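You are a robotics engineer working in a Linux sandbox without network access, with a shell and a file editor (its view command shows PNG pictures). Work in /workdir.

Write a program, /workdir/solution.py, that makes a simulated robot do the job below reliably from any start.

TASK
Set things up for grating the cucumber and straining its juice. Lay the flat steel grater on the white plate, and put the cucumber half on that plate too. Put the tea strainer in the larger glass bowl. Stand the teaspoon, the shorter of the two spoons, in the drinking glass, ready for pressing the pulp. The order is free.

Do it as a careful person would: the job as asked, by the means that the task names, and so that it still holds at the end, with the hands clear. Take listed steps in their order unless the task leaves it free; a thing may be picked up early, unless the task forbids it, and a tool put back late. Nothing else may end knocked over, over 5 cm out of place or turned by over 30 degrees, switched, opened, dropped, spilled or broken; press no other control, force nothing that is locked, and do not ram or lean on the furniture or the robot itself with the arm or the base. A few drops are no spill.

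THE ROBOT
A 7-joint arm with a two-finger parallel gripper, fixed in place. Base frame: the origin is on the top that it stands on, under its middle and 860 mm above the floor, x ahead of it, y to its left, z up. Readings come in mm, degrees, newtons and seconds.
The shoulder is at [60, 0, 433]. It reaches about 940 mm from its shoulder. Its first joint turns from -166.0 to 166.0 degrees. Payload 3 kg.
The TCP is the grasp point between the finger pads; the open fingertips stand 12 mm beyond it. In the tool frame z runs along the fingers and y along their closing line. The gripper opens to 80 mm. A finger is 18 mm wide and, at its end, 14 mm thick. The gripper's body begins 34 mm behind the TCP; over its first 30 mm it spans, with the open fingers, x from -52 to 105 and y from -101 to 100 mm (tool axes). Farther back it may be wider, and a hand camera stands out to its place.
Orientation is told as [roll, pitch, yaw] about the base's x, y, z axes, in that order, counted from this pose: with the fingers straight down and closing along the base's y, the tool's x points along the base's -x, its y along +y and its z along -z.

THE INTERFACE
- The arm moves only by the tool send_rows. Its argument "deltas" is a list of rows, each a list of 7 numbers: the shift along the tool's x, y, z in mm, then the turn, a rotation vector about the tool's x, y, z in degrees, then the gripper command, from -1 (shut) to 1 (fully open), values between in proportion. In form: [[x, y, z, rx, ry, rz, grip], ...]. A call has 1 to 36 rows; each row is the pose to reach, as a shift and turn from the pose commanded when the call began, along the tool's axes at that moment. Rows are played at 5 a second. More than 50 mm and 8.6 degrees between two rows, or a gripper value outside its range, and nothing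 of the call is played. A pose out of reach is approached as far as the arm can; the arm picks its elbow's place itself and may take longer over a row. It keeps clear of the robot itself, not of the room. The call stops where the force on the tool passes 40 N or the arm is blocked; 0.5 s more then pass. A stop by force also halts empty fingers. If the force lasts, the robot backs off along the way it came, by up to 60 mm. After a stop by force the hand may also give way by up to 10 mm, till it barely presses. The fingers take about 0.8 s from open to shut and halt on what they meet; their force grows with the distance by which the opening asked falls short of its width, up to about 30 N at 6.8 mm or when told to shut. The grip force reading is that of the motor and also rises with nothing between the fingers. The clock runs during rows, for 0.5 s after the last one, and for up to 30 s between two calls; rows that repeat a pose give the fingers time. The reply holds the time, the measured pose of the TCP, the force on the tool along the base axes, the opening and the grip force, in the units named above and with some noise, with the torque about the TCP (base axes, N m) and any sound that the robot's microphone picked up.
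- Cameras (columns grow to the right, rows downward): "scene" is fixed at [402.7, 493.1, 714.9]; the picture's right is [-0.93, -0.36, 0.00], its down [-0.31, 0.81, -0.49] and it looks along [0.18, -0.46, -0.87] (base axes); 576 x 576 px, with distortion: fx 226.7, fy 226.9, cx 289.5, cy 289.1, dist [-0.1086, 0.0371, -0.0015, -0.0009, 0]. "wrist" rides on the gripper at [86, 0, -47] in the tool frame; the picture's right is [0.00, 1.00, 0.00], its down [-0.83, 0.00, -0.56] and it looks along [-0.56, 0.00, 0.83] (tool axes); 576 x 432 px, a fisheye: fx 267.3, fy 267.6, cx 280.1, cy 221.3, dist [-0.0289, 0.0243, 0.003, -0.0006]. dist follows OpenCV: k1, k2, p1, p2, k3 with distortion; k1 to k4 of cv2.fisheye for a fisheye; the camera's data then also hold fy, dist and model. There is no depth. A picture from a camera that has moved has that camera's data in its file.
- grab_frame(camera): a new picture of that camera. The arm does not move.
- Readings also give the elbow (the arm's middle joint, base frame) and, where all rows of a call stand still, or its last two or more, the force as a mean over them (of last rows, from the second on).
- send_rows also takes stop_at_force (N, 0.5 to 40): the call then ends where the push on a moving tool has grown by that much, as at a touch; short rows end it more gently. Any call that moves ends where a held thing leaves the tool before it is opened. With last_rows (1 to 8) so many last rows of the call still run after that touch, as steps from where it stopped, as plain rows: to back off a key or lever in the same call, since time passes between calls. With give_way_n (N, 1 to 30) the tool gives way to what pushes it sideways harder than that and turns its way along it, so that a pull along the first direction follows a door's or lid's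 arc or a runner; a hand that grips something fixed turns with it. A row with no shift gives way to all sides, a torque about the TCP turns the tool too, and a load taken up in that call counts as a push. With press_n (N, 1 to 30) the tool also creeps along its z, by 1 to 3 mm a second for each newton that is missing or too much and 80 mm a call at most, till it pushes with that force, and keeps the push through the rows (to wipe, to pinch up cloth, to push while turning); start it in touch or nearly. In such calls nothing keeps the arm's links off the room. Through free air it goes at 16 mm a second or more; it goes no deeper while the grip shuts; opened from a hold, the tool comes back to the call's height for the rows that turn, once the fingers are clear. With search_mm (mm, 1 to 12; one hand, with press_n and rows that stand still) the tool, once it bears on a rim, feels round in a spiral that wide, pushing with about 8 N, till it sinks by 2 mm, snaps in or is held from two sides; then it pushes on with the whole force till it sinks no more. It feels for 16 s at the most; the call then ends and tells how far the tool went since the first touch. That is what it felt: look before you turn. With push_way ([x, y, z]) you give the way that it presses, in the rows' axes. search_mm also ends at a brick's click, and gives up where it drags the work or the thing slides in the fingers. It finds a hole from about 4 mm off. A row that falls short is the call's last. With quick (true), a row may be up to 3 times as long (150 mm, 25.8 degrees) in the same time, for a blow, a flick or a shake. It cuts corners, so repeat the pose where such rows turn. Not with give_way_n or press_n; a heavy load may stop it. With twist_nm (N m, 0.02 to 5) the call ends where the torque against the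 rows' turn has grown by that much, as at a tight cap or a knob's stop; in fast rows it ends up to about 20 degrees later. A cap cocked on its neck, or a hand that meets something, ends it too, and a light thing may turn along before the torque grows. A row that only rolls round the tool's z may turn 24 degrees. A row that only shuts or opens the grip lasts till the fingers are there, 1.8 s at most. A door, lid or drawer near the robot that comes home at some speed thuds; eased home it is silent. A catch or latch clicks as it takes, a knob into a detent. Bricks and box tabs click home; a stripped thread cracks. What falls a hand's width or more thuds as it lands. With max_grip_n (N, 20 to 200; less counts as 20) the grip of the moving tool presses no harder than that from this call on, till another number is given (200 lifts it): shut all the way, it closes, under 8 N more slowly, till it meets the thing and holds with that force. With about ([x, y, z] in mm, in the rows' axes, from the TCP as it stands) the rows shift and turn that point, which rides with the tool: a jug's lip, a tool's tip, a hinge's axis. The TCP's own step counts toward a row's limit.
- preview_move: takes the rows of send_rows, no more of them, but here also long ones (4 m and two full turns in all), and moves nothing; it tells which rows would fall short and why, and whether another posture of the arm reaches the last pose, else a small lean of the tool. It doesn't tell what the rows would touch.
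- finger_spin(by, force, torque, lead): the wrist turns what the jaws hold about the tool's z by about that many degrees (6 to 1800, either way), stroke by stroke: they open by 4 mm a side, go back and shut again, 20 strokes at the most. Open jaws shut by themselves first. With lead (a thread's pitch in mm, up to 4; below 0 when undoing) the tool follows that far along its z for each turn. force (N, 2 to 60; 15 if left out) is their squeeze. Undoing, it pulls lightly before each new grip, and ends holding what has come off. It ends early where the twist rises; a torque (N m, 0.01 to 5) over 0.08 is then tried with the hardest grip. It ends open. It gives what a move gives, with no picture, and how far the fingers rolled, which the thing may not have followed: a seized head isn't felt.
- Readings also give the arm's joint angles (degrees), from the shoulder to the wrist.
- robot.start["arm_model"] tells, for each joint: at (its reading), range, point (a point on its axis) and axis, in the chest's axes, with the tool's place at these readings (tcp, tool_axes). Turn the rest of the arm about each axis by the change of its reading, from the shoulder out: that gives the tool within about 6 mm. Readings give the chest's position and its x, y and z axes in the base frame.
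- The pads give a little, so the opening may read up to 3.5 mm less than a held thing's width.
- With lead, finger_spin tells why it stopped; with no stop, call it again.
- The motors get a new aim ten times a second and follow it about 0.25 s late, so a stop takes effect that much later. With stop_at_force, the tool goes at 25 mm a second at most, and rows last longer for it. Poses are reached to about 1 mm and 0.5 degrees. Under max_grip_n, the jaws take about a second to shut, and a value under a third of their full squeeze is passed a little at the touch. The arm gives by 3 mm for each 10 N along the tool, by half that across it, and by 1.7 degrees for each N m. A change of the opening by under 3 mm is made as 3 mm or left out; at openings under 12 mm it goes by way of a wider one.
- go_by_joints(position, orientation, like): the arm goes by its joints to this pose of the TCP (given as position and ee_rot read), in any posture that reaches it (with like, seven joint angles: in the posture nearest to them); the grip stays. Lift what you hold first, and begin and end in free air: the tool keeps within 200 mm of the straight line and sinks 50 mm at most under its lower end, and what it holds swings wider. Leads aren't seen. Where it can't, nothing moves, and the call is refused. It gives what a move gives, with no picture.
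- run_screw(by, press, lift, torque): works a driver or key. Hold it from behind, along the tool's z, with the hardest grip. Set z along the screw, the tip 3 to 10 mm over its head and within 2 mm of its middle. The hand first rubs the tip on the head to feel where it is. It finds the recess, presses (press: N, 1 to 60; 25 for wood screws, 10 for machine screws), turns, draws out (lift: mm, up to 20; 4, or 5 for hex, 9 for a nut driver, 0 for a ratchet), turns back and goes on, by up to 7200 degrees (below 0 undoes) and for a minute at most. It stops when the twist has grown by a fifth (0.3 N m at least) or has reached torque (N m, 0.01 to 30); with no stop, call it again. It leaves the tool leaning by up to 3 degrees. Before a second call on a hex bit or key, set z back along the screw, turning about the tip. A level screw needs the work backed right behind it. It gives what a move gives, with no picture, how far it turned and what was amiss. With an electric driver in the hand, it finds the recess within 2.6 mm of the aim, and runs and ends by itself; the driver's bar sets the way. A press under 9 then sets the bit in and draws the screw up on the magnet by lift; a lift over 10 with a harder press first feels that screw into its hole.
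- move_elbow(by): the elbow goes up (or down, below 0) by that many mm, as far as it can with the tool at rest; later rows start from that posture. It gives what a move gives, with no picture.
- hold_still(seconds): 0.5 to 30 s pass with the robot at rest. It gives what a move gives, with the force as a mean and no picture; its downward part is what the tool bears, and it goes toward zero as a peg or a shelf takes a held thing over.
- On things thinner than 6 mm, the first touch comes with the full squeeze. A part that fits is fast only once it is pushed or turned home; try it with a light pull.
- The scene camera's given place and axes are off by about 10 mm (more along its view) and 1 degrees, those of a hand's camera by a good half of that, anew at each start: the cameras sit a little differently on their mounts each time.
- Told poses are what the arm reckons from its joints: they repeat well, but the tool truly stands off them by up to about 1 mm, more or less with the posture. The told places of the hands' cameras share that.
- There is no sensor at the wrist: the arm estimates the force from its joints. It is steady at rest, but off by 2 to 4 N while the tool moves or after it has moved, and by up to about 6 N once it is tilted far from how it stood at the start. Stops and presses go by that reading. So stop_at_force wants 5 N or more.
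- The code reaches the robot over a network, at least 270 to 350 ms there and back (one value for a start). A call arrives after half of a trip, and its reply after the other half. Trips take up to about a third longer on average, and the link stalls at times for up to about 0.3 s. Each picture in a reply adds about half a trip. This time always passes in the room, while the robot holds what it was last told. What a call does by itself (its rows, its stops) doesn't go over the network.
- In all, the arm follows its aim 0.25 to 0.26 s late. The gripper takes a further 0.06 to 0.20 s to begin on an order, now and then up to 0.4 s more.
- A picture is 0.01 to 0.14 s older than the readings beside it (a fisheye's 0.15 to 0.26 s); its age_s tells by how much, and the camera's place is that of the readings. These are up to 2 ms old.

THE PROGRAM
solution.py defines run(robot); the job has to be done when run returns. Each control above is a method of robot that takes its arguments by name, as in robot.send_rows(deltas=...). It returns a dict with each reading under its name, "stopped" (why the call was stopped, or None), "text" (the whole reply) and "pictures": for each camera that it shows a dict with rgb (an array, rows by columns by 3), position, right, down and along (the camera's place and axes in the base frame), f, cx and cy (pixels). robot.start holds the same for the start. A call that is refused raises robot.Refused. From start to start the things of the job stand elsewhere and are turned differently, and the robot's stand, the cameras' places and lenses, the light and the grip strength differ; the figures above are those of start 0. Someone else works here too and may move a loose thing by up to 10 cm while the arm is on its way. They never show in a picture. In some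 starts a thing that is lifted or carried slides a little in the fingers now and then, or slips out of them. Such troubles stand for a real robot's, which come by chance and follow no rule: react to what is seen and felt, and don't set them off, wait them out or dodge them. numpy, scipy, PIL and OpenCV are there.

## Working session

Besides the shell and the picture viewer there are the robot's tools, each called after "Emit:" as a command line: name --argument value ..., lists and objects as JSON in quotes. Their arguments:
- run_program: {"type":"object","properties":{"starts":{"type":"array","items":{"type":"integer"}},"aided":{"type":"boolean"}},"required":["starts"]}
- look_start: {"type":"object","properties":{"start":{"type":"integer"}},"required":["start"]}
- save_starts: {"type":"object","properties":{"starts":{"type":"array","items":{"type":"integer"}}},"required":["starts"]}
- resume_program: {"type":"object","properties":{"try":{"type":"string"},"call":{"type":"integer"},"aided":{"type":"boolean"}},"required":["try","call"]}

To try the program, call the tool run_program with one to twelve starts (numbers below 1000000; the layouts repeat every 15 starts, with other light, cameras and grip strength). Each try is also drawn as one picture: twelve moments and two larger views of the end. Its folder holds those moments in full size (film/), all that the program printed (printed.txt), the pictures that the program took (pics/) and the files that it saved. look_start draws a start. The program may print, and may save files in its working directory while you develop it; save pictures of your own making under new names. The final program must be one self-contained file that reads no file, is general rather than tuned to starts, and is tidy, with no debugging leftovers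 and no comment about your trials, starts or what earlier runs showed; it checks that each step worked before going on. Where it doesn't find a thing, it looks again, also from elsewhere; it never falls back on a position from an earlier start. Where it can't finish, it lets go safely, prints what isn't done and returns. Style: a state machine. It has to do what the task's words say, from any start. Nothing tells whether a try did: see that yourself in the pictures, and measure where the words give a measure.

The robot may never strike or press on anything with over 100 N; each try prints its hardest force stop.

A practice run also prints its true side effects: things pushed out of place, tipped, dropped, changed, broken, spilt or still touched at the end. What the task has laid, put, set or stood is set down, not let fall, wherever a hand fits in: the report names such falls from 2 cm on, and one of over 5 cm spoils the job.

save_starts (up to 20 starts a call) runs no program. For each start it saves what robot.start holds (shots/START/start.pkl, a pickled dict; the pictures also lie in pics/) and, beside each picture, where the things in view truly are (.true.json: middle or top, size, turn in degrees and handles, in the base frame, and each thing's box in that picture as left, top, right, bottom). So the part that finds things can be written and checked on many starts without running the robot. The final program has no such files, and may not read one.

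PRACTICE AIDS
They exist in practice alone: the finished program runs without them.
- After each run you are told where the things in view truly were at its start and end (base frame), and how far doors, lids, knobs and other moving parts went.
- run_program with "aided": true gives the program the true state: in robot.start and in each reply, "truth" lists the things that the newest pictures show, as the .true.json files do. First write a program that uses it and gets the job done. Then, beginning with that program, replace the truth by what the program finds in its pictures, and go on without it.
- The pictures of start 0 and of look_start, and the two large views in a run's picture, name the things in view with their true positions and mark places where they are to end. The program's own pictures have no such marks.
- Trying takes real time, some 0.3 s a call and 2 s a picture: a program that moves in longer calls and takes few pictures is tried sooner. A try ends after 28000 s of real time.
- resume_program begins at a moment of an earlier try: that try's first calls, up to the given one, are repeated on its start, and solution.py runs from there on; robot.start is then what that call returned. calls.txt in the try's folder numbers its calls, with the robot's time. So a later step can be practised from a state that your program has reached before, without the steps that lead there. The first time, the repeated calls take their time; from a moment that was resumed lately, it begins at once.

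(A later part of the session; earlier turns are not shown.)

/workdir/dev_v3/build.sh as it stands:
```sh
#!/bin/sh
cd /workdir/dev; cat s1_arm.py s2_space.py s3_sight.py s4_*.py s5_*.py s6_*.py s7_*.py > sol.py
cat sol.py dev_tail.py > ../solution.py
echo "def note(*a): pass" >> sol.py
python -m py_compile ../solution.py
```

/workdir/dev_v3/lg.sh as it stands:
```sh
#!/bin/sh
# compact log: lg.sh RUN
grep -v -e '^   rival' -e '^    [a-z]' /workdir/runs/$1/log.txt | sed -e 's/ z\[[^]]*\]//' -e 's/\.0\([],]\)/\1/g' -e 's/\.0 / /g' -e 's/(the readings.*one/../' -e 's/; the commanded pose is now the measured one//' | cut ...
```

```bash
cd /workdir/dev; cat s7_run.py
```

```text
# ---------------------------------------------------------------- what the robot knows of the table

PINCH = frame([0, 0, 6])        # about where the fingertips hold a thing, in the tool frame


class Load:
    """The thing in the hand, and its pose in the tool frame."""

    def __init__(self, thing, view):
        self.thing, self.width = thing, view.opening
        self.hold = self.first_hold = np.linalg.inv(view.tool) @ thing.pose
        self.marks = thing.outline.snapped(thing.pose, view) if thing.outline.kind == "edges" else None

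    def cover(self):
        return self.thing.cover(self.hold)

    def follow(self, view):
        """Sees whether the thing has slid or swung between the fingers since it was taken."""
        if self.marks is None or len(self.marks.points) < 25:
            return
        x, z, pitch = combinations(range(-12, 13, 2), (-2, 0, 2, 4, 7), range(-44, 45, 2))
        slides = PINCH @ frame(np.column_stack([x, 0 * x, z]), 0, pitch) @ np.linalg.inv(PINCH)
        holds = np.concatenate([slides @ self.first_hold, [self.hold]])
        *scores, present = self.marks.scores(view.tool @ holds, [view])
        best = np.argmax(scores * (1 - 0.006 * abs(x) - 0.015 * abs(z) - 0.004 * abs(pitch)))
        note("hold", self, view, present, scores[best], (x[best], z[best], pitch[best]), holds[best])
        if scores[best] > max(0.25, 1.35 * present):
            self.hold = holds[best]


class Scene:
    """Takes pictures, and keeps where the table and the things are and what the hand holds."""

    def __init__(self, arm):
        self.arm, self.things = arm, all_things()
        self.mount, self.table = frame(), None
        self.overview, self.guesses, self.surveys = [], {}, 0
        self.load = self.view = None        # what is in the hand, and the newest picture

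    def others(self, *left_out):
        carried = self.load and self.load.thing
        return [thing for thing in self.things.values() if thing.pose is not None and thing not in (carried, *left_out)]

    def space(self, without=None, hollow=(), margin=1.0):
        """The free space as far as it is known, with the hand as it is. The hand may enter the hollow things."""
        if self.table is None:
            return Space([])
        obstacles = [part for thing in self.others(without, *hollow) for part in thing.obstacles()]
        bowl, glass, bottle = (self.things[name] for name in ("large bowl", "drinking glass", "bottle"))
        gap = -2000 if bowl.pose is None else (np.linalg.inv(self.table) @ bowl.pose)[0, 3]
        height = BOTTLE_HEIGHT if bowl.pose is None or bottle.pose is None else JAR_HEIGHT
        zones = [block(self.table, xs, (BACK_ROW, 400), (-50, height), 3)
                 for xs in ((-3000, gap - 125), (gap + 125, 3000))]
        if not self.overview:
            zones.append(block(self.table, (-750, 750), (-400, 400), (-50, BOTTLE_HEIGHT), 3))
        berths = [post(thing.pose[:3, 3], thing.wall[-1][0] + 70, HANDLE_HEIGHT if thing.filled else thing.wall[-1][1], 0)
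                  for thing in (bowl, glass) if thing.pose is not None]
        clutter = [thing.obstacles()[0] for thing in self.others() if thing.wall] + zones + STAND + table_edges(self.table)
        return Space(obstacles + furniture(self.table), zones, berths,
                     [Vessel(thing.pose[:3, 3], thing.wall, margin) for thing in hollow],
                     [replace(region, heights=(-900, 2000)) for region in clutter if self.load],
                     self.arm.width, self.load.cover() if self.load else NO_LOAD)

    def space_round(self, thing):
        """The free space for taking a thing, which may lie in or on a vessel."""
        points = thing.cover(thing.pose)[:, :2]
        hollow = [other for other in self.others() if other.wall and len(other.wall) > 1
                  and length(points - other.pose[:2, 3]).min() < other.wall[-1][0]]
        return self.space(thing, hollow, 3.0)

    def picture(self):
        picture = self.arm.robot.grab_frame(camera="wrist")["pictures"]["wrist"]
        self.view = View(picture, self.arm.pose, self.arm.width, self.mount)
        return self.view

    def glance(self):
        """A picture of what lies beyond the load, if there is one."""
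        view = self.picture()
        if self.load:
            self.load.follow(view)
            view.hide(self.load.cover())
        return view

    def ensure_hold(self):
        if self.load and self.arm.held_width() < 0.5:
            raise Trouble(f"the {self.load.thing.name} has slipped out")

    def look(self, place, distance, slants, across=None):
        """Views of a place, one for each slant, each from another side."""
        views, space = [], self.space()
        for slant in slants:
            others = [view.pose for view in views]
            for joints in viewpoints(place, distance, slant, others, space, self.arm.joints, across):
                arrived = self.arm.travel(joints, space)
                self.ensure_hold()
                if arrived:
                    views.append(self.glance())
                    break
        return views

    def look_round(self, ways):
        """Views all round, with the hand drawn in so far that it needs no knowledge of the room."""
        def drawn_in(way):
            return frame(SHOULDER * (1, 1, 0), way) @ frame([340, 0, 320], 0, -10) @ DOWN

        arm, views, space = self.arm, [], Space([])
        now = heading(arm.pose[:3, 3] - SHOULDER)
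        arm.glide(shifted(arm.pose, drawn_in(now)[:3, 3] - arm.pose[:3, 3]), 40)
        for way in sorted(ways, reverse=bool(now > 0)):
            joints, costs = space.best_postures(drawn_in(way)[None], arm.joints)
            if np.isfinite(costs[0]) and arm.travel(joints[0], space):
                views.append(self.picture())
        return views

    def survey(self):
        """Looks over all of the table that is in reach, each time from other places, and finds the things."""
        offset, slant, views = 110 * (self.surveys % 2), 20 * (self.surveys % 3), []
        self.surveys += 1
        for row, y in enumerate((-270, -30, 200)):
            for x in np.arange(-560, 650, 240)[::-1 if row % 2 else 1] + offset:
                place = apply(self.table, [(x, y, 0)])[0]
                if 230 < length(place) and length(place - SHOULDER * (1, 1, 0)) < 1000:
                    views += self.look(place, 310, [slant])
        if len(views) < 3:
            raise Trouble("the table could not be looked over")
        chart = Chart(views, self.table, TABLE_HALF + 20)
        for thing in self.things.values():
            if not thing.placed:
                fits = thing.search(chart)
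                self.guesses[thing] = [pose for pose, score in fits if score >= 0.4 * thing.least]
                if fits[0][1] >= thing.least:
                    thing.pose = fits[0][0]
        marks = [self.things[name] for name in ("plate", "drinking glass", "grater")]
        marks = [thing for thing in marks if thing.pose is not None]
        if marks and not self.overview:
            self.mount = true_mount(self.mount, views, marks)
        self.overview = views

    def find(self, thing, slants=(0, 25)):
        """Looks closely where the thing was last seen, then where else it might be. Returns the views that show it."""
        seen = []
        guesses = ([] if thing.pose is None else [thing.pose]) + ([] if self.load else self.guesses.get(thing, []))
        while guesses and len(seen) < 4:
            guess = guesses.pop(0)
            middle = thing.middle(guess)
            if any(length(middle - place) < 50 for place in seen):
                continue
            seen.append(middle)
            views = self.look(middle, thing.view_distance(), slants, None if thing.wall else guess[:3, 0])
            if not views:
                continue
            pose, score = thing.locate(Chart(views, frame(guess[:3, 3] * (1, 1, 0)), (150, 150)))
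            note("find", thing.name, pose, score, len(views))
            if length(thing.middle(pose) - middle) >= 50 and score >= 0.5 * thing.least:
                guesses.insert(0, pose)
            elif score >= thing.least:
                thing.pose, thing.seen = pose, score
                return views
        return []

    def track(self, thing, share):
        """How the thing has shifted in the newest picture, or None if it's gone.

        It has to show with that share of the score that it had at a close look, and nowhere near much better.
        """
        views, footing = [self.view], thing.footing()
        pose, score = thing.fit(thing.pose, views, span=4.0)
        rival, rival_score = thing.search(Chart(views, footing, (110, 110)), [np.linalg.inv(footing) @ thing.pose], 4)[0]
        note("track", thing.name, pose, score, thing.seen, rival_score, pose_gap(rival, thing.pose)[0])
        if score < max(share * thing.seen, 0.7 * rival_score) or pose_gap(pose, thing.pose)[0] > 15:
            return None
        return pose @ np.linalg.inv(thing.pose)

    def shows(self, thing, tool):
        """Whether the camera sees enough of a thing from that pose of the tool, past what the hand holds."""
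        return self.view.share_in_sight(apply(thing.pose, thing.outline.points), tool) > 0.4

    def parking_places(self, thing):
        """Poses on clear table at a handy distance, and their costs."""
        x, y, yaw = combinations(range(-650, 651, 50), range(-280, 121, 50), range(0, 360, 30))
        places = self.table @ frame(np.column_stack([x, y, 0 * x]), yaw)
        outward = places[:, :3, 3] - SHOULDER * (1, 1, 0)
        keep = (length(outward) > 300) & (length(outward) < 680) & (abs(x) < 600)
        places, outward = places[keep], outward[keep]
        reach = thing.outline.reach()
        ground = (oval((0, 0, 3), reach + 15, 50, kind="busy") + oval((0, 0, 3), reach, 25, count=30)
                  + line([(-reach, 0, 3), (reach, 0, 3)], spacing=10))
        tall = [part for other in self.others(thing) for part in other.obstacles()]
        room = clearance(tall + STAND, apply(places, [(-40, 0, 70), (0, 0, 70)]), np.zeros(2))
        costs = (60 * ground.scores(places, self.overview) + ((length(outward) - 500) / 150) ** 2
                 + (wrap(heading(places[:, :2, 0]) - heading(outward)) / 100) ** 2
                 + 4 * np.maximum(0, 1 - room / 130) ** 2 + length(places[:, :3, 3] - thing.pose[:3, 3]) / 250)
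        best = np.argsort(costs)[:200]
        return shifted(places[best] @ thing.rests[0 if thing.pose[2, 2] > 0 else -1], 0.5 * UP), costs[best]


# ---------------------------------------------------------------- the program

class State(Enum):
    ORIENT = auto()         # find the camera's mount and the table
    SURVEY = auto()         # look over the table for all things
    CHOOSE = auto()         # take up the next job that isn't done
    LOCATE = auto()         # look closely at the job's target and thing
    APPROACH = auto()       # plan, and hover over the thing
    GRASP = auto()          # take it
    LIFT = auto()
    SIGHT = auto()          # look at the target past the load
    CARRY = auto()          # hover over the thing's place
    LOWER = auto()          # go halfway down, with an eye on load and target
    PLACE = auto()          # set it down and draw back
    CHECK = auto()          # see whether it lies as asked
    RECOVER = auto()        # get the hand free after a trouble
    LET_GO = auto()         # set down a load that can't be brought anywhere
    REVIEW = auto()         # see whether all still holds
    FINISH = auto()
    END = auto()


class Errand(Enum):
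    DELIVER = auto()        # bring the thing to its target
    PARK = auto()           # bring it to a spot on the table where it can be taken better
    RESEAT = auto()         # it has fallen into its target: lift it a little and set it down properly


MAX_TRIES, MAX_SURVEYS = 12, 6


class Program:
    """The state machine. Each state is the method of its name, which returns the next state."""

    def __init__(self, robot):
        self.arm = Arm(robot)
        self.scene = Scene(self.arm)
        self.jobs = all_jobs(self.scene.things)
        self.job = self.thing = self.target = self.errand = self.move = self.grip = None
        self.sighted = False        # whether the target has been looked at since the thing was taken
        self.snags = 0              # troubles since the thing was taken

    def run(self):
        state = State.ORIENT
        while state is not State.END:
            note("state", state.name, self)
            try:
                state = getattr(self, state.name.lower())()
            except (Trouble, self.arm.robot.Refused) as trouble:
                print(f"{state.name}: {trouble}")
                state = State.FINISH if state in (State.ORIENT, State.LET_GO) else State.RECOVER

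    def take_up(self, job):
        self.job, self.thing, self.target, self.move = job, job.thing, job.target, None

    def places(self, errand):
        if errand is Errand.PARK:
            return self.scene.parking_places(self.thing)
        return self.job.in_target(self.job.places[0]), self.job.places[1]

    def placing(self, errand, places, hold, grip, near):
        """The best move that sets the thing down at one of the places, if held so; or None."""
        hollow, rise = ([], 75) if errand is Errand.PARK else ([self.target], self.job.rise)
        space = replace(self.scene.space(self.thing, hollow), opening=grip.parted(), load=self.thing.cover(hold))
        return place_move(*places, rise, hold, space, near)

    def plan(self, errand):
        """The pick that is cheapest together with its placing, as (cost, errand, move, grip)."""
        best, places = (np.inf, errand, None, None), self.places(errand)
        picks = pick_moves(self.thing, self.scene.space_round(self.thing), self.arm.joints, self.job.misses)
        for count, (move, grip) in enumerate(picks):
            if move.cost + 0.5 + places[1].min() > best[0] or count > (80 if best[2] is None else 30):
                break
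            if grip.for_parking and errand is not Errand.PARK:
                continue
            if errand is Errand.RESEAT:
                return move.cost, errand, move, grip
            placing = self.placing(errand, places, np.linalg.inv(move.pose) @ self.thing.pose, grip, move.posture)
            if placing is not None and move.cost + placing.cost < best[0]:
                best = move.cost + placing.cost, errand, move, grip
        return best

    def follow(self, thing, share):
        """Shifts the move along with the thing that it is aimed at; tells whether that is still there."""
        shift = self.scene.track(thing, share)
        if shift is not None:
            thing.pose = shift @ thing.pose
            self.move.shift(shift)
        return shift is not None

    def release(self):
        arm, scene = self.arm, self.scene
        self.thing.pose, scene.load = arm.pose @ scene.load.hold, None
        arm.set_opening(self.grip.parted())
        arm.play(way_out(arm.told), stop_at_force=2 * TOUCH)

    def orient(self):
        views = []
        for ways in ((-90, -30, 30, 90), (-60, 0, 60), (-120, -15, 120)):
            views += self.scene.look_round(ways)
            mount = find_mount(views) if views else None
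            if mount is not None:
                for view in views:
                    view.set_mount(mount)
                table, score = find_table(views)
                note("table", table[:3, 3], heading(table[:2, 0]), score)
                if score > 0.9:
                    self.scene.mount, self.scene.table = mount, table
                    return State.SURVEY
        raise Trouble("the table was not found")

    def survey(self):
        if self.scene.surveys < MAX_SURVEYS:
            self.scene.survey()
        return State.CHOOSE

    def choose(self):
        waiting = [job for job in self.jobs if not job.thing.placed and job.tries < MAX_TRIES]
        if not waiting:
            return State.REVIEW
        self.take_up(min(waiting, key=lambda job: job.tries // 6))
        self.job.tries += 1
        return State.LOCATE

    def locate(self):
        job, thing = self.job, self.thing
        self.arm.set_opening(FULL_OPENING)
        views = self.scene.find(self.target)
        if not views:
            print(f"The {self.target.name} is not where it was thought to be.")
            return State.SURVEY
        if not (thing.handled and job.is_shown_met(views)
                or self.scene.find(thing, (0, 25, 25) if thing.handled else (0, 25))):
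            print(f"The {thing.name} is not where it was thought to be.")
            return State.SURVEY
        if not job.is_met_by(thing.pose):
            return State.APPROACH
        self.target.filled = True
        thing.placed = job.checked = not thing.fallen
        return State.CHOOSE if thing.placed else State.APPROACH

    def approach(self):
        job, thing = self.job, self.thing
        in_deep = job.is_met_by(thing.pose) and job.rests is not None
        best = self.plan(Errand.RESEAT if in_deep else Errand.DELIVER)
        if not in_deep and best[0] > AWKWARD * (1 + thing.handled * job.tries / 2):
            best = min(best, self.plan(Errand.PARK), key=lambda plan: plan[0])
        cost, self.errand, self.move, self.grip = best
        note("plan", cost, self)
        if self.move is None:
            thing.placed = job.is_met_by(thing.pose)
            raise Trouble(f"no way to take the {thing.name}")
        job.misses.append(self.grip)
        if not self.arm.travel(self.move.posture, self.scene.space()):
            raise Trouble(f"no way to the {thing.name}")
        self.scene.picture()
        if not self.follow(thing, 0.25):
            raise Trouble(f"the {thing.name} has moved")
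        return State.GRASP

    def grasp(self):
        arm, scene, move, thing = self.arm, self.scene, self.move, self.thing
        if not (arm.set_opening(self.grip.opening) and arm.glide(move.hover)
                and arm.glide(move.on_way(0.45), 10, stop_at_force=TOUCH)):
            raise Trouble(f"the fingers did not get down to the {thing.name}")
        scene.picture()
        if scene.track(thing, 0.15) is None:
            raise Trouble(f"the {thing.name} has moved")
        if arm.glide(shifted(move.pose, 5 * UP), 10, stop_at_force=TOUCH):
            arm.glide(move.pose, 0.8, stop_at_force=0.75 * TOUCH)
        note("down", self)
        if pose_gap(arm.pose, move.pose)[0] > 10:
            raise Trouble(f"the fingers did not get down to the {thing.name}")
        move.pose = shifted(arm.pose, 0.2 * UP)
        arm.play([move.pose])
        arm.set_opening(0, max_grip_n=self.grip.force)
        thing.handled = True
        for job in self.jobs:
            job.checked = False
        least = 0.5 if self.errand is Errand.RESEAT else 0.6 * self.grip.width - 1
        width = arm.held_width()
        note("shut", self)
        if not max(least, 0.5) < width < self.grip.width + 8:
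            raise Trouble(f"the fingers missed the {thing.name}")
        scene.load = Load(thing, scene.picture())
        self.job.misses.remove(self.grip)
        self.sighted, self.snags = False, 0
        return State.LIFT

    def lift(self):
        reseating = self.errand is Errand.RESEAT
        lifted = self.arm.glide(shifted(self.move.pose, 15 * UP) if reseating else self.move.hover, 12)
        self.scene.ensure_hold()
        if reseating:
            return State.PLACE
        if not lifted:
            raise Trouble(f"the {self.thing.name} did not come up")
        self.scene.glance()
        return State.CARRY

    def sight(self):
        self.sighted = True
        if not self.scene.find(self.target, [(10, 30, 45)[self.snags % 3]]) and self.snags < 2:
            raise Trouble(f"the {self.target.name} was not found")
        return State.CARRY

    def carry(self):
        arm, scene = self.arm, self.scene
        if not 0.6 * scene.load.width < arm.width < scene.load.width + 8:
            print(f"The {self.thing.name} has turned in the fingers.")
            self.errand = Errand.PARK
        self.move = self.placing(self.errand, self.places(self.errand), scene.load.hold, self.grip, arm.joints)
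        if self.move is None:
            raise Trouble(f"no way to set the {self.thing.name} down")
        note("placing", self)
        if not (self.errand is Errand.PARK or self.sighted or scene.shows(self.target, self.move.hover)):
            return State.SIGHT
        arrived = arm.travel(self.move.posture, scene.space())
        scene.ensure_hold()
        if not arrived:
            raise Trouble(f"the {self.thing.name} did not get to its place")
        return State.LOWER

    def lower(self):
        arm, scene, move = self.arm, self.scene, self.move
        planned = scene.load.cover()
        scene.glance()
        if self.errand is Errand.PARK:
            return State.PLACE
        if length(planned - scene.load.cover()).max() > 10 and self.snags < 3:
            print(f"The {self.thing.name} has slid in the fingers.")
            self.snags += 1
            return State.CARRY
        if scene.shows(self.target, arm.pose) and not self.follow(self.target, 0.3) and self.snags < 2:
            raise Trouble(f"the {self.target.name} has moved")
        lowered = arm.glide(move.hover) and arm.glide(move.on_way(0.55), 10, stop_at_force=TOUCH)
        scene.ensure_hold()
        if not lowered:
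            raise Trouble(f"the {self.thing.name} did not get down")
        if scene.shows(self.target, arm.pose) and self.snags < 2:
            scene.picture().hide(scene.load.cover())
            if scene.track(self.target, 0.25) is None:
                raise Trouble(f"the {self.target.name} has moved")
        return State.PLACE

    def place(self):
        arm, move = self.arm, self.move
        arm.glide(move.pose, 10, stop_at_force=TOUCH)
        note("down", self)
        self.scene.ensure_hold()
        if self.errand is Errand.DELIVER and pose_gap(arm.pose, move.pose)[0] > 12:
            raise Trouble(f"the {self.thing.name} did not get down")
        self.release()
        self.thing.fallen = False
        return State.CHOOSE if self.errand is Errand.PARK else State.CHECK

    def check(self):
        jobs = [job for job in self.jobs if job is self.job or (job.target is self.target and job.thing.placed)]
        self.target.filled = True
        self.arm.set_opening(FULL_OPENING)
        views = self.scene.find(self.target)
        for job in jobs:
            job.checked, job.thing.placed = True, bool(views) and job.is_shown_met(views)
        return State.CHOOSE

    def recover(self):
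        arm, scene, thing = self.arm, self.scene, self.thing
        if scene.load and arm.held_width() < 0.5:
            thing.pose, scene.load = arm.pose @ scene.load.hold, None
            thing.pose, thing.fallen = thing.footing(), True
        if not scene.load and arm.grip < 1:
            arm.set_opening(self.grip.opening)
        if self.move is not None and self.move.is_under_way(arm.pose):
            arm.glide(self.move.hover)
        if not scene.load:
            return State.CHOOSE
        self.snags += 1
        if self.snags > 3:
            self.errand = Errand.PARK
        return State.LET_GO if self.snags > 6 else State.CARRY if self.errand is Errand.PARK else State.SIGHT

    def let_go(self):
        arm = self.arm
        lowest = apply(arm.pose, np.vstack([self.scene.load.cover()[:, :3], fingertip_corners(arm.width)]))[:, 2].min()
        arm.glide(shifted(arm.told, -lowest * UP), 10, stop_at_force=TOUCH)
        self.release()
        return State.CHOOSE

    def review(self):
        unchecked = [job for job in self.jobs if job.thing.placed and not job.checked]
        if not unchecked:
            return State.FINISH
        self.take_up(unchecked[0])
        return State.CHECK

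    def finish(self):
        for job in self.jobs:
            print("Done:" if job.thing.placed else "Not done:", job.words)
        return State.END


def run(robot):
    Program(robot).run()
```

```bash
cd /workdir/dev; cat s4_things.py; cat dev_tail.py; cat build.sh lg.sh rec.py
```

```text
# ---------------------------------------------------------------- fitting shapes to pictures

ALL_FREEDOMS = ("x", "y", "z", "yaw", "pitch", "roll")


@dataclass
class Pattern:
    """Weighted points, with directions, at which a thing shows in one kind of map (see View.field)."""
    points: np.ndarray
    directions: np.ndarray
    weights: np.ndarray
    kind: str

    def __add__(self, other):
        return Pattern(np.vstack([self.points, other.points]), np.vstack([self.directions, other.directions]),
                       np.r_[self.weights, other.weights], self.kind)

    def moved(self, matrix):
        return Pattern(apply(matrix, self.points), self.directions @ matrix[:3, :3].T, self.weights, self.kind)

    def mirrored(self):
        return self + self.moved(np.diag([1.0, -1, 1, 1]))

    def shares(self):
        return (self.weights / self.weights[self.weights > 0].sum()).astype(np.float32)

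    def reach(self):
        return length(self.points[:, :2]).max()

    def responses(self, points, directions, view):
        """What the view shows at rows of points with their directions, and for each point 1 if it is in sight."""
        spots, seen = view.project(points)
        response = sample(view.field(self.kind, length(points.mean((0, 1)) - view.place)), spots)
        if self.kind == "edges":
            step = view.project(points + directions)[0] - spots + 1e-6
            response = np.minimum((response * step.conj() / step).real, 1.0)
        return response, seen

    def snapped(self, pose, view):
        """The points that the view shows clearly, each moved sideways onto the very edge that it shows there."""
        placed, offsets = self.moved(pose), np.linspace(-4, 4, 33)[:, None]
        sideways = np.cross(placed.directions, placed.points - view.place)
        points = placed.points + offsets[..., None] * sideways / length(sideways)[:, None]
        response, seen = self.responses(points, placed.directions, view)
        response = response * seen * (1 - (offsets / 6) ** 2)
        clear = np.nonzero(response.max(0) > 0.4)[0]
        return Pattern(points[response.argmax(0)[clear], clear], placed.directions[clear], self.weights[clear],
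                       self.kind).moved(np.linalg.inv(pose))

    def scores(self, poses, views):
        """How well the pattern fits the views at each of the poses, from 0 to 1."""
        points = apply(poses, self.points).astype(np.float32)
        directions = (self.directions @ np.swapaxes(poses[:, :3, :3], 1, 2)).astype(np.float32)
        found, total = 0, 0.05
        for view in views:
            response, seen = self.responses(points, directions, view)
            weight = seen * view.weight(points)
            found, total = found + weight * response, total + weight
        shown = (total > 0.06) @ np.maximum(self.shares(), 0)
        return (found / total) @ self.shares() / np.minimum(shown + 0.25, 1).clip(0.7)

    def refine(self, pose, views, freedoms=("x", "y", "yaw"), span=3.0, about=None):
        """The best fitting pose near the given one, and its score. The freedoms count in the frame about."""
        about = frame(pose[:3, 3], heading(pose[:2, 0])) if about is None else about
        steps = dict.fromkeys(ALL_FREEDOMS, np.zeros(3 ** len(freedoms)))
        steps.update(zip(freedoms, combinations(*[(0, -1, 1)] * len(freedoms))))
        shifts = np.column_stack([steps["x"], steps["y"], steps["z"]])
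        turns = np.degrees([steps["yaw"], steps["pitch"], 3 * steps["roll"]]) / self.reach()
        while span > 0.3:
            poses = about @ frame(span * shifts, *(span * turns)) @ np.linalg.inv(about) @ pose
            score = self.scores(poses, views)
            pose, span = poses[score.argmax()], span * (0.75 if score.argmax() else 0.5)
        return pose, float(score.max())


def line(corners, weight=1.0, spacing=5.0, kind="edges"):
    corners = np.array(corners, float)
    run = np.r_[0, np.cumsum(length(np.diff(corners, axis=0)))]
    stops = np.linspace(0, run[-1], max(2, round(run[-1] / spacing) + 1))
    ends = np.column_stack([np.interp(stops, run, c) for c in corners.T])
    steps = np.diff(ends, axis=0)
    return Pattern(ends[:-1] + steps / 2, steps / length(steps)[:, None], np.full(len(steps), weight), kind)


def oval(middle, half_length, half_width, weight=1.0, count=40, pitch=0.0, kind="edges"):
    angles, size = np.arange(count) * 360 / count, (half_length, half_width, 0)
    steps = unit(angles + 90) * size
    flat = Pattern(unit(angles) * size, steps / length(steps)[:, None], np.full(count, weight), kind)
    return flat.moved(frame(middle, pitch=pitch))


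def ring(radius, height, weight=1.0, count=48, kind="edges"):
    return oval((0, 0, height), radius, radius, weight, count, kind=kind)


def best_views(views, place, count=5):
    return sorted(views, key=lambda view: -float(view.weight(place) * view.project(place[None])[1][0]))[:count]


class Chart:
    """What several views show over a patch of the table, merged on a grid, level by level."""
    STEP, LEVEL, BORDER = 2.0, 8.0, 100

    def __init__(self, views, pose, half):
        self.views, self.yaw = views, heading(pose[:2, 0])
        self.grid = level_grid(pose, half, self.STEP)
        self.layers = {}

    def layer(self, kind, level):
        if (kind, level) not in self.layers:
            if len(self.layers) > 12:
                del self.layers[next(iter(self.layers))]
            height = (level + 0.5) * self.LEVEL
            grid = self.grid + np.float32([0, 0, height])
            found, total = np.zeros(grid.shape[:2], np.complex64), np.full(grid.shape[:2], 0.15, np.float32)
            for view in self.views:
                rows, columns = np.nonzero(view.project(grid[::16, ::16])[1] * view.weight(grid[::16, ::16]) > 0.04)
                if len(rows) < 2:
                    continue
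                part = np.s_[max(16 * rows.min() - 16, 0):16 * rows.max() + 16,
                             max(16 * columns.min() - 16, 0):16 * columns.max() + 16]
                spots, seen = view.project(grid[part])
                response = sample(view.field(kind, 0.7 * max(view.place[2] - height, 50)), spots)
                if kind == "edges":
                    edges, (down, right), response = response, np.gradient(spots), 0
                    for way in np.exp(1j * np.radians([0, 60, 120])).astype(np.complex64):
                        step = right * way.real + down * way.imag + 1e-6
                        response = response + np.minimum((edges * step.conj() / step).real, 1.0) * (way * way / 1.5)
                weight = seen * view.weight(grid[part])
                found[part] += weight * response
                total[part] += weight
            found /= total
            self.layers[kind, level] = [np.pad(part, self.BORDER) for part in (found.real, found.imag)]
        return self.layers[kind, level]

    def search(self, pattern, is_round, count):
        """The poses on the table at which the pattern fits best, clear of the robot's foot."""
        rows, columns = self.grid.shape[:2]
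        best, best_yaw = np.zeros((rows, columns), np.float32), np.zeros((rows, columns), np.float32)
        for yaw in [0] if is_round else np.arange(0, 360, np.degrees(4 / pattern.reach())):
            turned, score = pattern.moved(frame(yaw=yaw)), np.zeros_like(best)
            doubled = unit(2 * heading(turned.directions) * (pattern.kind == "edges"))[:, :2]
            for point, factors in zip(turned.points, doubled * pattern.shares()[:, None]):
                column, row = np.round(point[:2] / self.STEP).astype(int) + self.BORDER
                for layer, factor in zip(self.layer(pattern.kind, int(max(point[2], 0) // self.LEVEL)), factors):
                    cv2.scaleAdd(layer[row:row + rows, column:column + columns], float(factor), score, score)
            best_yaw[score > best] = yaw
            best = np.maximum(best, score)
        best[length(self.grid) < FOOT_RADIUS + (pattern.reach() if is_round else 10)] = 0
        poses = []
        for _ in range(count):
            row, column = np.unravel_index(best.argmax(), best.shape)
            poses.append(frame(self.grid[row, column], self.yaw + best_yaw[row, column]))
            cv2.circle(best, (int(column), int(row)), 5, 0, -1)
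        return poses


def true_mount(mount, views, things):
    """Tilts the camera about the fingertips, which it has right already, till the views agree best on the things."""
    pivot = frame(apply(np.linalg.inv(CAMERA @ mount), [PAD_CORNER * (1, 0, 1)])[0])
    chosen = [(thing, best_views(views, thing.pose[:3, 3], 6)) for thing in things]

    def agreement(candidate):
        for view in views:
            view.pose = view.told @ candidate
        return sum(thing.outline.refine(thing.pose, near, span=2.0)[1] for thing, near in chosen)

    for step in (0.4, 0.3, 0.15):
        tilts = frame((0, 0, 0), 0, *(step * combinations((0, -1, 1), (0, -1, 1))))
        mount = max(mount @ pivot @ tilts @ np.linalg.inv(pivot), key=agreement)
    agreement(mount)
    return mount


# ---- dev only
import pickle, time, builtins, traceback, resource
def print(*a): builtins.print(*a,file=open("log.txt","a"))
DROPS=@DROPS@
NAMES={'spoon':'tablespoon','large glass bowl':'large bowl','tumbler':'drinking glass','small glass bowl':'small bowl','dip dish':'dish','rose water bottle':'bottle'}
CZ={'grater':2,'cucumber half':19,'tea strainer':24,'teaspoon':7}
TRUTH={}; REC=[]; CALLS=[0]; T0=time.time(); LASTPIC=[None]; STATE=[None]
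def r1(x): return np.round(np.asarray(x,float),1).tolist()
def r0(x): return np.round(np.asarray(x,float)).astype(int).tolist()
def terr(name,W):
    c=apply(W,[[0,0,CZ.get(name,0)]])[0]; t=TRUTH.get(name)
    s=f"{r0(c)}"+(f" y{heading(W[:2,0]):.0f} t{np.degrees(np.arccos(np.clip(W[2,2],-1,1))):.0f}" if name in CZ else '')
    if t is None: return s+f' pic {LASTPIC[0]}'
    return s+f" true {r0(t['centre'])}"+(f" y{wrap(t.get('yaw',0)+90*(name=='grater')):.0f} t{t.get('tilt')}" if name in CZ else '')+f" err {length(c[:2]-t['centre'][:2]):.1f} pic {LASTPIC[0]}"
def note(what,*a):
    if what=='state':
        p=a[1]; STATE[0]=a[0]
        print(f"== {a[0]} {p.job.thing.name if p.job else ''} call {CALLS[0]} t {p.arm.reading['t']:.0f}"+(f" real {time.time()-T0:.0f} MB {resource.getrusage(0).ru_maxrss//1000}" if a[0] in('CHOOSE','FINISH') else ''))
        if a[0]=='CHOOSE' and p.job is None:
            for n,t in p.scene.things.items(): print('   ',n,None if t.pose is None else terr(n,t.pose))
    elif what=='find':
        print('   find',a[0],'score %.2f'%a[2],terr(a[0],a[1]),'views',a[3]); REC.append(dict(what='find',name=a[0],pose=a[1],score=a[2],pic=LASTPIC[0],n=a[3]))
    elif what=='propped': print('   propped',a[0],'score %.2f (flat %.2f)'%a[2:],terr(a[0],a[1]))
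    elif what=='track': print('   track',a[0],'score %.2f seen %.2f rival %.2f at %.0f'%a[2:],terr(a[0],a[1]))
    elif what=='plan':
        p=a[1]
        if p.move is not None:
            g=np.linalg.inv(p.thing.pose)@p.move.pose; z=g[:3,2]
            print('   plan',round(a[0],1),p.errand.name,r0(p.grip.point),p.grip.width,p.grip.yaw,f"a{np.degrees(np.arctan2(z[0],-z[2])):.0f} b{np.degrees(np.arcsin(z[1])):.0f} cam{'+' if g[0,0]>0 else '-'}",r0(p.move.posture))
        REC.append(dict(what='plan',name=p.thing.name,poses={n:t.pose for n,t in p.scene.things.items()},joints=p.arm.joints,pic=LASTPIC[0],cost=a[0]))
    elif what=='placing':
        p=a[0]; W=p.move.pose@p.scene.load.hold
        print('   placing %.1f'%p.move.cost,p.errand.name,terr(p.thing.name,W).split('true')[0],'tool tilt %.0f'%np.degrees(np.arccos(-p.move.pose[2,2])))
    elif what in('down','shut'):
        p=a[0]; r=p.arm.reading; print('  ',what,'off',r1(p.arm.pose[:3,3]-p.move.pose[:3,3]),'F',r['wrist_force'],'w',r['width'],'gf',r['grip_force'])
    elif what=='hold':
        L,v=a[:2]; print('   hold w',v.opening,'n',len(L.marks.points),'present %.2f best %.2f'%a[2:4],r0(a[4]),'SLID' if a[3]>max(.25,1.35*a[2]) else '',terr(L.thing.name,v.tool@(a[5] if a[3]>max(.25,1.35*a[2]) else L.hold)))
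    elif what=='placed':
        j=a[0]; W=a[1]; n=j.thing.name; print('   placed',n,'score %.2f'%a[2],'met',j.is_met_by(W),terr(n,W))
        REC.append(dict(what='check',name=n,pose=j.thing.pose,target=j.target.pose,pic=LASTPIC[0],n=a[3]))
    else: print('  ',what,*[r0(x) if isinstance(x,np.ndarray) else round(float(x),2) if isinstance(x,(float,np.floating)) else x for x in a])
class Spy:
    def __init__(s,r): s.r=r; s.start=r.start; s.Refused=r.Refused; s.pics=[]; s.prog=None; s.dropped={}; s.rng=np.random.default_rng(int(abs(np.sum(r.start['pictures']['wrist']['rgb'].astype(int)))))
    def practice_drop(s,n,k):
        # practice only: the hand itself opens partway through a move, so that the recovery can be tried
        P=s.prog; L=P.scene.load
        if not(DROPS and L and s.dropped.get(L.thing.name,0)<DROPS): return None
        if n=='go_by_joints' and s.rng.random()<0.5:
            q=P.arm.joints+(np.array(k['like'])-P.arm.joints)*min(1,s.rng.uniform(0.3,1.25)); T=tool_pose(q)
            try: s.r.go_by_joints(position=T[:3,3].tolist(),orientation=Rotation.from_matrix((T@DOWN)[:3,:3]).as_euler('xyz',degrees=True).tolist(),like=q.tolist())
            except s.Refused: return None
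        elif n=='send_rows' and STATE[0]=='LOWER' and len(k['deltas'])>2 and s.rng.random()<0.8:
            s.r.send_rows(deltas=k['deltas'][:s.rng.integers(1,len(k['deltas']))])
        else: return None
        s.dropped[L.thing.name]=s.dropped.get(L.thing.name,0)+1
        s.r.send_rows(deltas=[[0]*6+[min(1,(L.width+14)/40-1)]]*4); g=dict(s.r.send_rows(deltas=[[0]*6+[-1]]*3)); g['stopped']='practice drop'
        return g
    def __getattr__(s,n):
        def f(**k):
            CALLS[0]+=1; g=s.practice_drop(n,k) or getattr(s.r,n)(**k); L=s.prog.scene.load
            for t in g.get('truth') or []:
                if 'centre' not in t or t['name'] in('lid','oil dropper bottle','cotton pad'): continue
                nm=NAMES.get(t['name'],t['name']); o=TRUTH.get(nm)
                if o and length(np.array(o['centre'])-t['centre'])>5 and not(L and L.thing.name==nm): print('   (truth:',nm,r0(o['centre']),'->',r0(t['centre']),'tilt',t.get('tilt'),'tcp',r0(s.prog.arm.pose[:3,3]),')')
                TRUTH[nm]=t
            if g.get('stopped'): print('   !!',n,'call',CALLS[0],g['stopped'].split(';')[0][:70],r0(g['position']),'w',g.get('width'))
            if n=='grab_frame':
                p=dict(g['pictures'][k['camera']]); p['rgb']=cv2.imencode('.png',p['rgb'])[1]; LASTPIC[0]=len(s.pics)
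                s.pics.append(dict(pic=p,pose=s.prog.arm.pose,width=s.prog.arm.width,truth=g.get('truth'),call=CALLS[0]))
            return g
        return f
def run(robot):
    spy=Spy(robot); P=spy.prog=Program(spy)
    try: P.run()
    except Exception: print(traceback.format_exc())
    pickle.dump(dict(pics=spy.pics,rec=REC,mount=P.scene.mount,table=P.scene.table),open('rec.pkl','wb'))
#!/bin/sh
# build.sh [practice drops per thing]
cd /workdir/dev; cat s1_arm.py s2_space.py s3_sight.py s4_*.py s5_*.py s6_*.py s7_*.py > sol.py
sed "s/@DROPS@/${1:-0}/" dev_tail.py | cat sol.py - > ../solution.py
echo "def note(*a): pass" >> sol.py
python -m py_compile ../solution.py
#!/bin/sh
# compact log: lg.sh RUN
grep -v -e '^    [a-z]' -e '^== CHOOSE' -e '^== LIFT' -e '^== GRASP' -e '^== APPROACH' -e '^== LOWER' -e '^== RECOVER' -e '^== CARRY' -e '^== PLACE' /workdir/runs/$1/log.txt | sed -e 's/\.0\([],]\)/\1/g' -e 's/\.0 / /g' -e 's/, /,/g' -e 's/^   / /' -e 's/the force on the tool/force/' | cut -c1-170
import pickle,cv2,numpy as np,sys
sys.path.insert(0,'/workdir/dev')
import sol
from sol import *
def load(run):
    r=pickle.load(open(f'/workdir/runs/{run}/rec.pkl','rb'))
    return r
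def rgb(r,i): return cv2.imdecode(r['pics'][i]['pic']['rgb'],1)
def view(r,i,**k):
    p=r['pics'][i]; pic=dict(p['pic']); pic['rgb']=rgb(r,i)
    return View(pic,p['pose'],p['width'],r['mount'],**k)
def sheet(ims,out,cols=3,scale=1.0):
    ims=[cv2.resize(i,None,fx=scale,fy=scale,interpolation=cv2.INTER_AREA if scale<1 else cv2.INTER_CUBIC) for i in ims]
    h=max(i.shape[0] for i in ims); w=max(i.shape[1] for i in ims)
    rows=-(-len(ims)//cols); S=np.zeros((rows*h,cols*w,3),np.uint8)
    for k,i in enumerate(ims): S[k//cols*h:k//cols*h+i.shape[0],k%cols*w:k%cols*w+i.shape[1]]=i
    cv2.imwrite(out,S[...,::-1])
if __name__=='__main__':
    r=load(sys.argv[1]); ims=[]
    for i in sys.argv[2:]:
        im=rgb(r,int(i)).copy(); cv2.putText(im,i,(5,20),0,0.7,(255,0,0),2); ims.append(im)
    sheet(ims,'/tmp/s.png',3)
```

```bash
cd /workdir/dev; ./lg.sh 012_start31 | sed -n '95,215p'
```

```text
 plan 7 PARK [63,27,40] 2 -35 a-2 b-3 cam- [96,24,-2,144,-14,13,14]
 track tea strainer score 0.46 seen 0.54 rival 0.47 at 2 [85,420,24] y129 t0 true [85,418,24] y130 t6 err 1.6 pic 84
 track tea strainer score 0.39 seen 0.54 rival 0.39 at 1 [84,419,24] y130 t0 true [85,418,24] y130 t6 err 1.3 pic 85
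 down off [0,0.2,-0.1] F [-0.8,0.5,0.1] w 25.8 gf 0.1
 shut off [0,-0.1,-0.3] F [-0.8,0.6,0.1] w 2.3 gf 34.9
 hold w 2.3 n 40 present 0.86 best 0.86 [0,0,0]  [82,419,109] y129 t0 true [81,419,113] y131 t3 err 0.8 pic 87
 placing 3.4 PARK [595,10,24] y30 t0  tool tilt 4
 cluttered
 hold w 2 n 40 present 0.50 best 0.74 [-6,4,2] SLID [600,9,97] y30 t2 true [595,10,103] y33 t6 err 5.1 pic 88
 down off [-0.9,-0.1,-0] F [-1.1,-0.6,-0.3] w 2 gf 34.6
 (truth: tea strainer [594,10,28] -> [591,8,24] tilt 3 tcp [636,65,41] )
== LOCATE tea strainer call 254 t 528
 find large bowl score 0.61 [193,463,0] true [193,463,35] err 0.5 pic 90 views 2
 placed tea strainer score 0.11 met True [177,497,55] y-66 t33 true [592,8,24] y33 t3 err 641.4 pic 90
 propped tea strainer score 0.80 (flat 0.74) [593,9,25] y32 t3 true [592,8,24] y33 t3 err 1.1 pic 93
 find tea strainer score 0.74 [593,9,24] y32 t0 true [592,8,24] y33 t3 err 1.1 pic 93 views 3
 plan 1.4 DELIVER [-10,0,22] 17 0 a0 b0 cam- [-1,33,2,129,-3,18,-29]
 track tea strainer score 0.81 seen 0.74 rival 0.81 at 0 [593,9,24] y32 t0 true [592,8,24] y33 t3 err 1.6 pic 94
 track tea strainer score 0.49 seen 0.74 rival 0.49 at 0 [593,9,24] y32 t0 true [592,8,24] y33 t3 err 1.4 pic 95
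 down off [-0.1,-0.5,0.2] F [-1.4,-0.3,0.8] w 36 gf 0.0
 shut off [0,0,-0.2] F [-1.4,-0.3,0.8] w 17.1 gf 34.8
 hold w 17.1 n 34 present 0.86 best 0.89 [0,0,-4]  [593,9,109] y32 t0 true [592,8,109] y33 t3 err 1.5 pic 97
 placing 1.1 DELIVER [186,424,57] y80 t33  tool tilt 33
== SIGHT tea strainer call 281 t 593
 cluttered
 (truth: cucumber half [447,275,25] -> [404,269,26] tilt 103 tcp [584,4,107] )
 (truth: large bowl [193,463,35] -> [125,525,35] tilt 0 tcp [399,333,140] )
 hold w 17.4 n 34 present -0.03 best 0.17 [-6,0,32]  [74,429,171] y135 t12 true [79,417,143] y-117 t93 err 13 pic 98
 find large bowl score 0.31 [124,521,0] true [125,525,35] err 3.6 pic 98 views 1
 hold w 17.4 n 34 present 0.00 best 0.21 [0,2,38]  [77,415,179] y-76 t31 true [61,428,157] y166 t105 err 20.3 pic 99
 find large bowl score 0.39 [126,524,0] true [125,525,35] err 1.2 pic 99 views 1
 placing 1.2 DELIVER [105,489,57] y60 t33  tool tilt 33
 (truth: large bowl [125,525,35] -> [131,533,35] tilt 0 tcp [73,425,181] )
 hold w 17.4 n 34 present -0.05 best 0.18 [-6,-2,32]  [105,489,152] y60 t33 true [94,469,132] y-119 t117 err 22.6 pic 100
 !! send_rows call 293 stopped in row 5: force changed by as much as was aske [101,480,117] w 17.4
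LOWER: the tea strainer did not get down
== SIGHT tea strainer call 295 t 623
 hold w 17.4 n 34 present -0.01 best 0.17 [-8,0,32]  [247,450,150] y19 t25 true [233,439,124] y-129 t104 err 17.7 pic 101
 find large bowl score 0.56 [133,534,0] true [132,534,35] err 0.7 pic 101 views 1
 placing 1 DELIVER [147,496,57] y110 t33  tool tilt 33
 (truth: large bowl [132,534,35] -> [130,540,35] tilt 0 tcp [172,396,156] )
 hold w 17.4 n 34 present -0.10 best 0.21 [-6,2,34]  [146,496,152] y110 t33 true [154,477,129] y-69 t113 err 20.8 pic 102
 (truth: large bowl [130,540,35] -> [127,547,35] tilt 0 tcp [150,487,156] )
 !! send_rows call 303 stopped in row 5: force changed by as much as was aske [150,487,121] w 17.4
LOWER: the tea strainer did not get down
== SIGHT tea strainer call 305 t 638
 hold w 17.4 n 34 present -0.05 best 0.20 [-8,-2,30]  [219,415,143] y17 t8 true [210,416,112] y83 t87 err 9.3 pic 103
 find large bowl score 0.20 [128,551,0] true [127,547,35] err 3.9 pic 103 views 1
 placing 1.1 DELIVER [95,520,57] y20 t33  tool tilt 33
 (truth: large bowl [127,547,35] -> [113,569,35] tilt 0 tcp [209,412,142] )
 (truth: large bowl [113,569,35] -> [89,614,35] tilt 0 tcp [178,472,143] )
 hold w 17.4 n 34 present -0.01 best 0.15 [-6,2,34]  [95,521,152] y20 t33 true [74,513,128] y-160 t115 err 22.2 pic 104
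 !! send_rows call 315 stopped in row 5: force changed by as much as was aske [85,517,121] w 17.4
LOWER: the tea strainer did not get down
== SIGHT tea strainer call 317 t 658
 hold w 17.4 n 34 present -0.04 best 0.18 [-4,-2,34]  [220,445,170] y15 t12 true [214,437,134] y-59 t88 err 9.8 pic 105
 find large bowl score 0.26 [86,602,0] true [89,614,35] err 12 pic 105 views 1
 hold w 17.4 n 34 present -0.01 best 0.13 [-12,-2,28]  [202,591,179] y-44 t31 true [202,611,148] y64 t100 err 20.3 pic 106
 find large bowl score 0.39 [89,614,0] true [89,614,35] err 0.3 pic 106 views 1
CARRY: no way to set the tea strainer down
 placing 0.8 PARK [595,10,24] y0 t0  tool tilt 0
 cluttered
 (truth: grater [447,371,19] -> [488,274,21] tilt 7 tcp [411,426,143] )
 (truth: cucumber half [402,268,25] -> [392,262,25] tilt 126 tcp [411,426,143] )
 hold w 17.4 n 34 present -0.06 best 0.19 [-10,7,38]  [594,9,100] y0 t0 true [600,9,71] y1 t59 err 5.7 pic 107
 down off [-1.5,-1.8,0.7] F [-1.7,-0.1,3.9] w 17.1 gf 35.3
== LOCATE tea strainer call 328 t 685
 find large bowl score 0.40 [90,613,0] true [89,614,35] err 0.9 pic 109 views 2
 placed tea strainer score 0.24 met True [40,615,54] y-3 t35 true [607,8,24] y0 t3 err 830.2 pic 109
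 propped tea strainer score 0.84 (flat 0.82) [608,8,25] y-0 t2 true [607,8,24] y0 t3 err 1.5 pic 112
 find tea strainer score 0.82 [608,8,24] y0 t0 true [607,8,24] y0 t3 err 1.1 pic 112 views 3
 plan 11.4 DELIVER [-10,0,22] 17 0 a15 b0 cam- [2,34,0,137,0,-6,1]
 track tea strainer score 0.76 seen 0.82 rival 0.76 at 1 [609,8,24] y-1 t0 true [607,8,24] y0 t3 err 2.2 pic 113
 track tea strainer score 0.48 seen 0.82 rival 0.48 at 0 [609,9,24] y0 t0 true [607,8,24] y0 t3 err 2.4 pic 114
 down off [0.3,-0.2,-0.5] F [-1.5,0.8,1.7] w 36.2 gf 0.0
 shut off [-0.1,0,-0.3] F [-1.5,0.8,1.7] w 17.1 gf 35.1
 hold w 17.1 n 32 present 0.84 best 0.86 [0,0,-4]  [598,9,109] y-1 t0 true [596,8,109] y-1 t3 err 1.8 pic 116
 placing 10.9 DELIVER [104,631,90] y-130 t74  tool tilt 59
== SIGHT tea strainer call 356 t 751
 cluttered
 hold w 16.8 n 32 present 0.39 best 0.62 [0,-2,8] SLID [121,492,169] y-19 t33 true [119,492,169] y-19 t32 err 2.3 pic 117
 find large bowl score 0.31 [89,615,0] true [89,614,35] err 0.9 pic 117 views 1
 placing 0.9 DELIVER [58,589,57] y40 t33  tool tilt 10
 hold w 16.8 n 32 present 0.54 best 0.54 [0,-2,8]  [58,589,152] y40 t33 true [56,587,152] y39 t33 err 2.5 pic 118
 down off [0,0.5,0.9] F [-0.5,-0.3,2.4] w 16.8 gf 35.2
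== CHECK tea strainer call 367 t 778
 find large bowl score 0.40 [90,614,0] true [89,614,35] err 1.1 pic 120 views 2
 placed tea strainer score 0.67 met True [62,584,59] y39 t34 true [61,584,58] y40 t34 err 1 pic 120
== LOCATE teaspoon call 374 t 789
 find drinking glass score 0.87 [616,393,0] true [616,393,46] err 0.2 pic 122 views 2
 find teaspoon score 0.59 [735,237,7] y108 t0 true [734,236,7] y108 t0 err 1 pic 124 views 2
 plan 3 DELIVER [-48,0,3] 7 0 a25 b-0 cam+ [8,60,2,75,30,53,61]
 track teaspoon score 0.61 seen 0.59 rival 0.61 at 1 [734,235,7] y109 t0 true [734,236,7] y108 t0 err 0.6 pic 125
 track teaspoon score 0.54 seen 0.59 rival 0.54 at 1 [734,236,7] y109 t0 true [734,236,7] y108 t0 err 0.6 pic 126
 !! send_rows call 393 stopped in row 7: force changed by as much as was aske [750,190,15] w 24.4
 down off [-0.2,-0.1,1.9] F [-0.8,-0.3,1.7] w 24.4 gf 0.0
 shut off [0.1,0.2,-0.2] F [-0.4,0,1.1] w 8.1 gf 34.9
 hold w 8.1 n 42 present 0.64 best 0.66 [2,0,-2]  [741,218,90] y109 t0 true [741,219,90] y108 t1 err 1.4 pic 128
 placing 0.8 DELIVER [627,400,72] y-150 t61  tool tilt 36
== SIGHT teaspoon call 398 t 840
 !! go_by_joints call 400 practice drop [693,442,164] w 0.0
SIGHT: the teaspoon has slipped out
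== LOCATE teaspoon call 402 t 851
 find drinking glass score 0.89 [616,394,0] true [616,393,46] err 1.4 pic 130 views 2
 placed teaspoon score 0.36 met True [606,394,69] y-4 t54 true [674,482,7] y160 t18 err 111.6 pic 130
 propped teaspoon score 0.41 (flat 0.41) [675,482,6] y159 t2 true [674,482,7] y160 t18 err 1 pic 133
 find teaspoon score 0.41 [675,483,7] y158 t0 true [674,482,7] y160 t18 err 0.9 pic 133 views 3
APPROACH: no way to take the teaspoon
== LOCATE teaspoon call 413 t 871
 find drinking glass score 0.86 [616,393,0] true [616,393,46] err 0.4 pic 135 views 2
 placed teaspoon score 0.44 met True [620,403,70] y-114 t55 true [674,482,7] y160 t18 err 96 pic 135
 propped teaspoon score 0.54 (flat 0.53) [675,482,7] y158 t1 true [674,482,7] y160 t18 err 0.8 pic 138
 find teaspoon score 0.53 [675,482,7] y158 t0 true [674,482,7] y160 t18 err 1.2 pic 138 views 3
APPROACH: no way to take the teaspoon
== LOCATE teaspoon call 424 t 900
 find drinking glass score 0.85 [617,393,0] true [616,393,46] err 0.9 pic 140 views 2
 placed teaspoon score 0.46 met True [620,402,72] y-114 t56 true [674,482,7] y160 t18 err 96.5 pic 140
 propped teaspoon score 0.54 (flat 0.53) [674,483,6] y158 t2 true [674,482,7] y160 t18 err 0.8 pic 143
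 find teaspoon score 0.53 [675,482,7] y158 t0 true [674,482,7] y160 t18 err 1.2 pic 143 views 3
APPROACH: no way to take the teaspoon
== LOCATE teaspoon call 435 t 930
```

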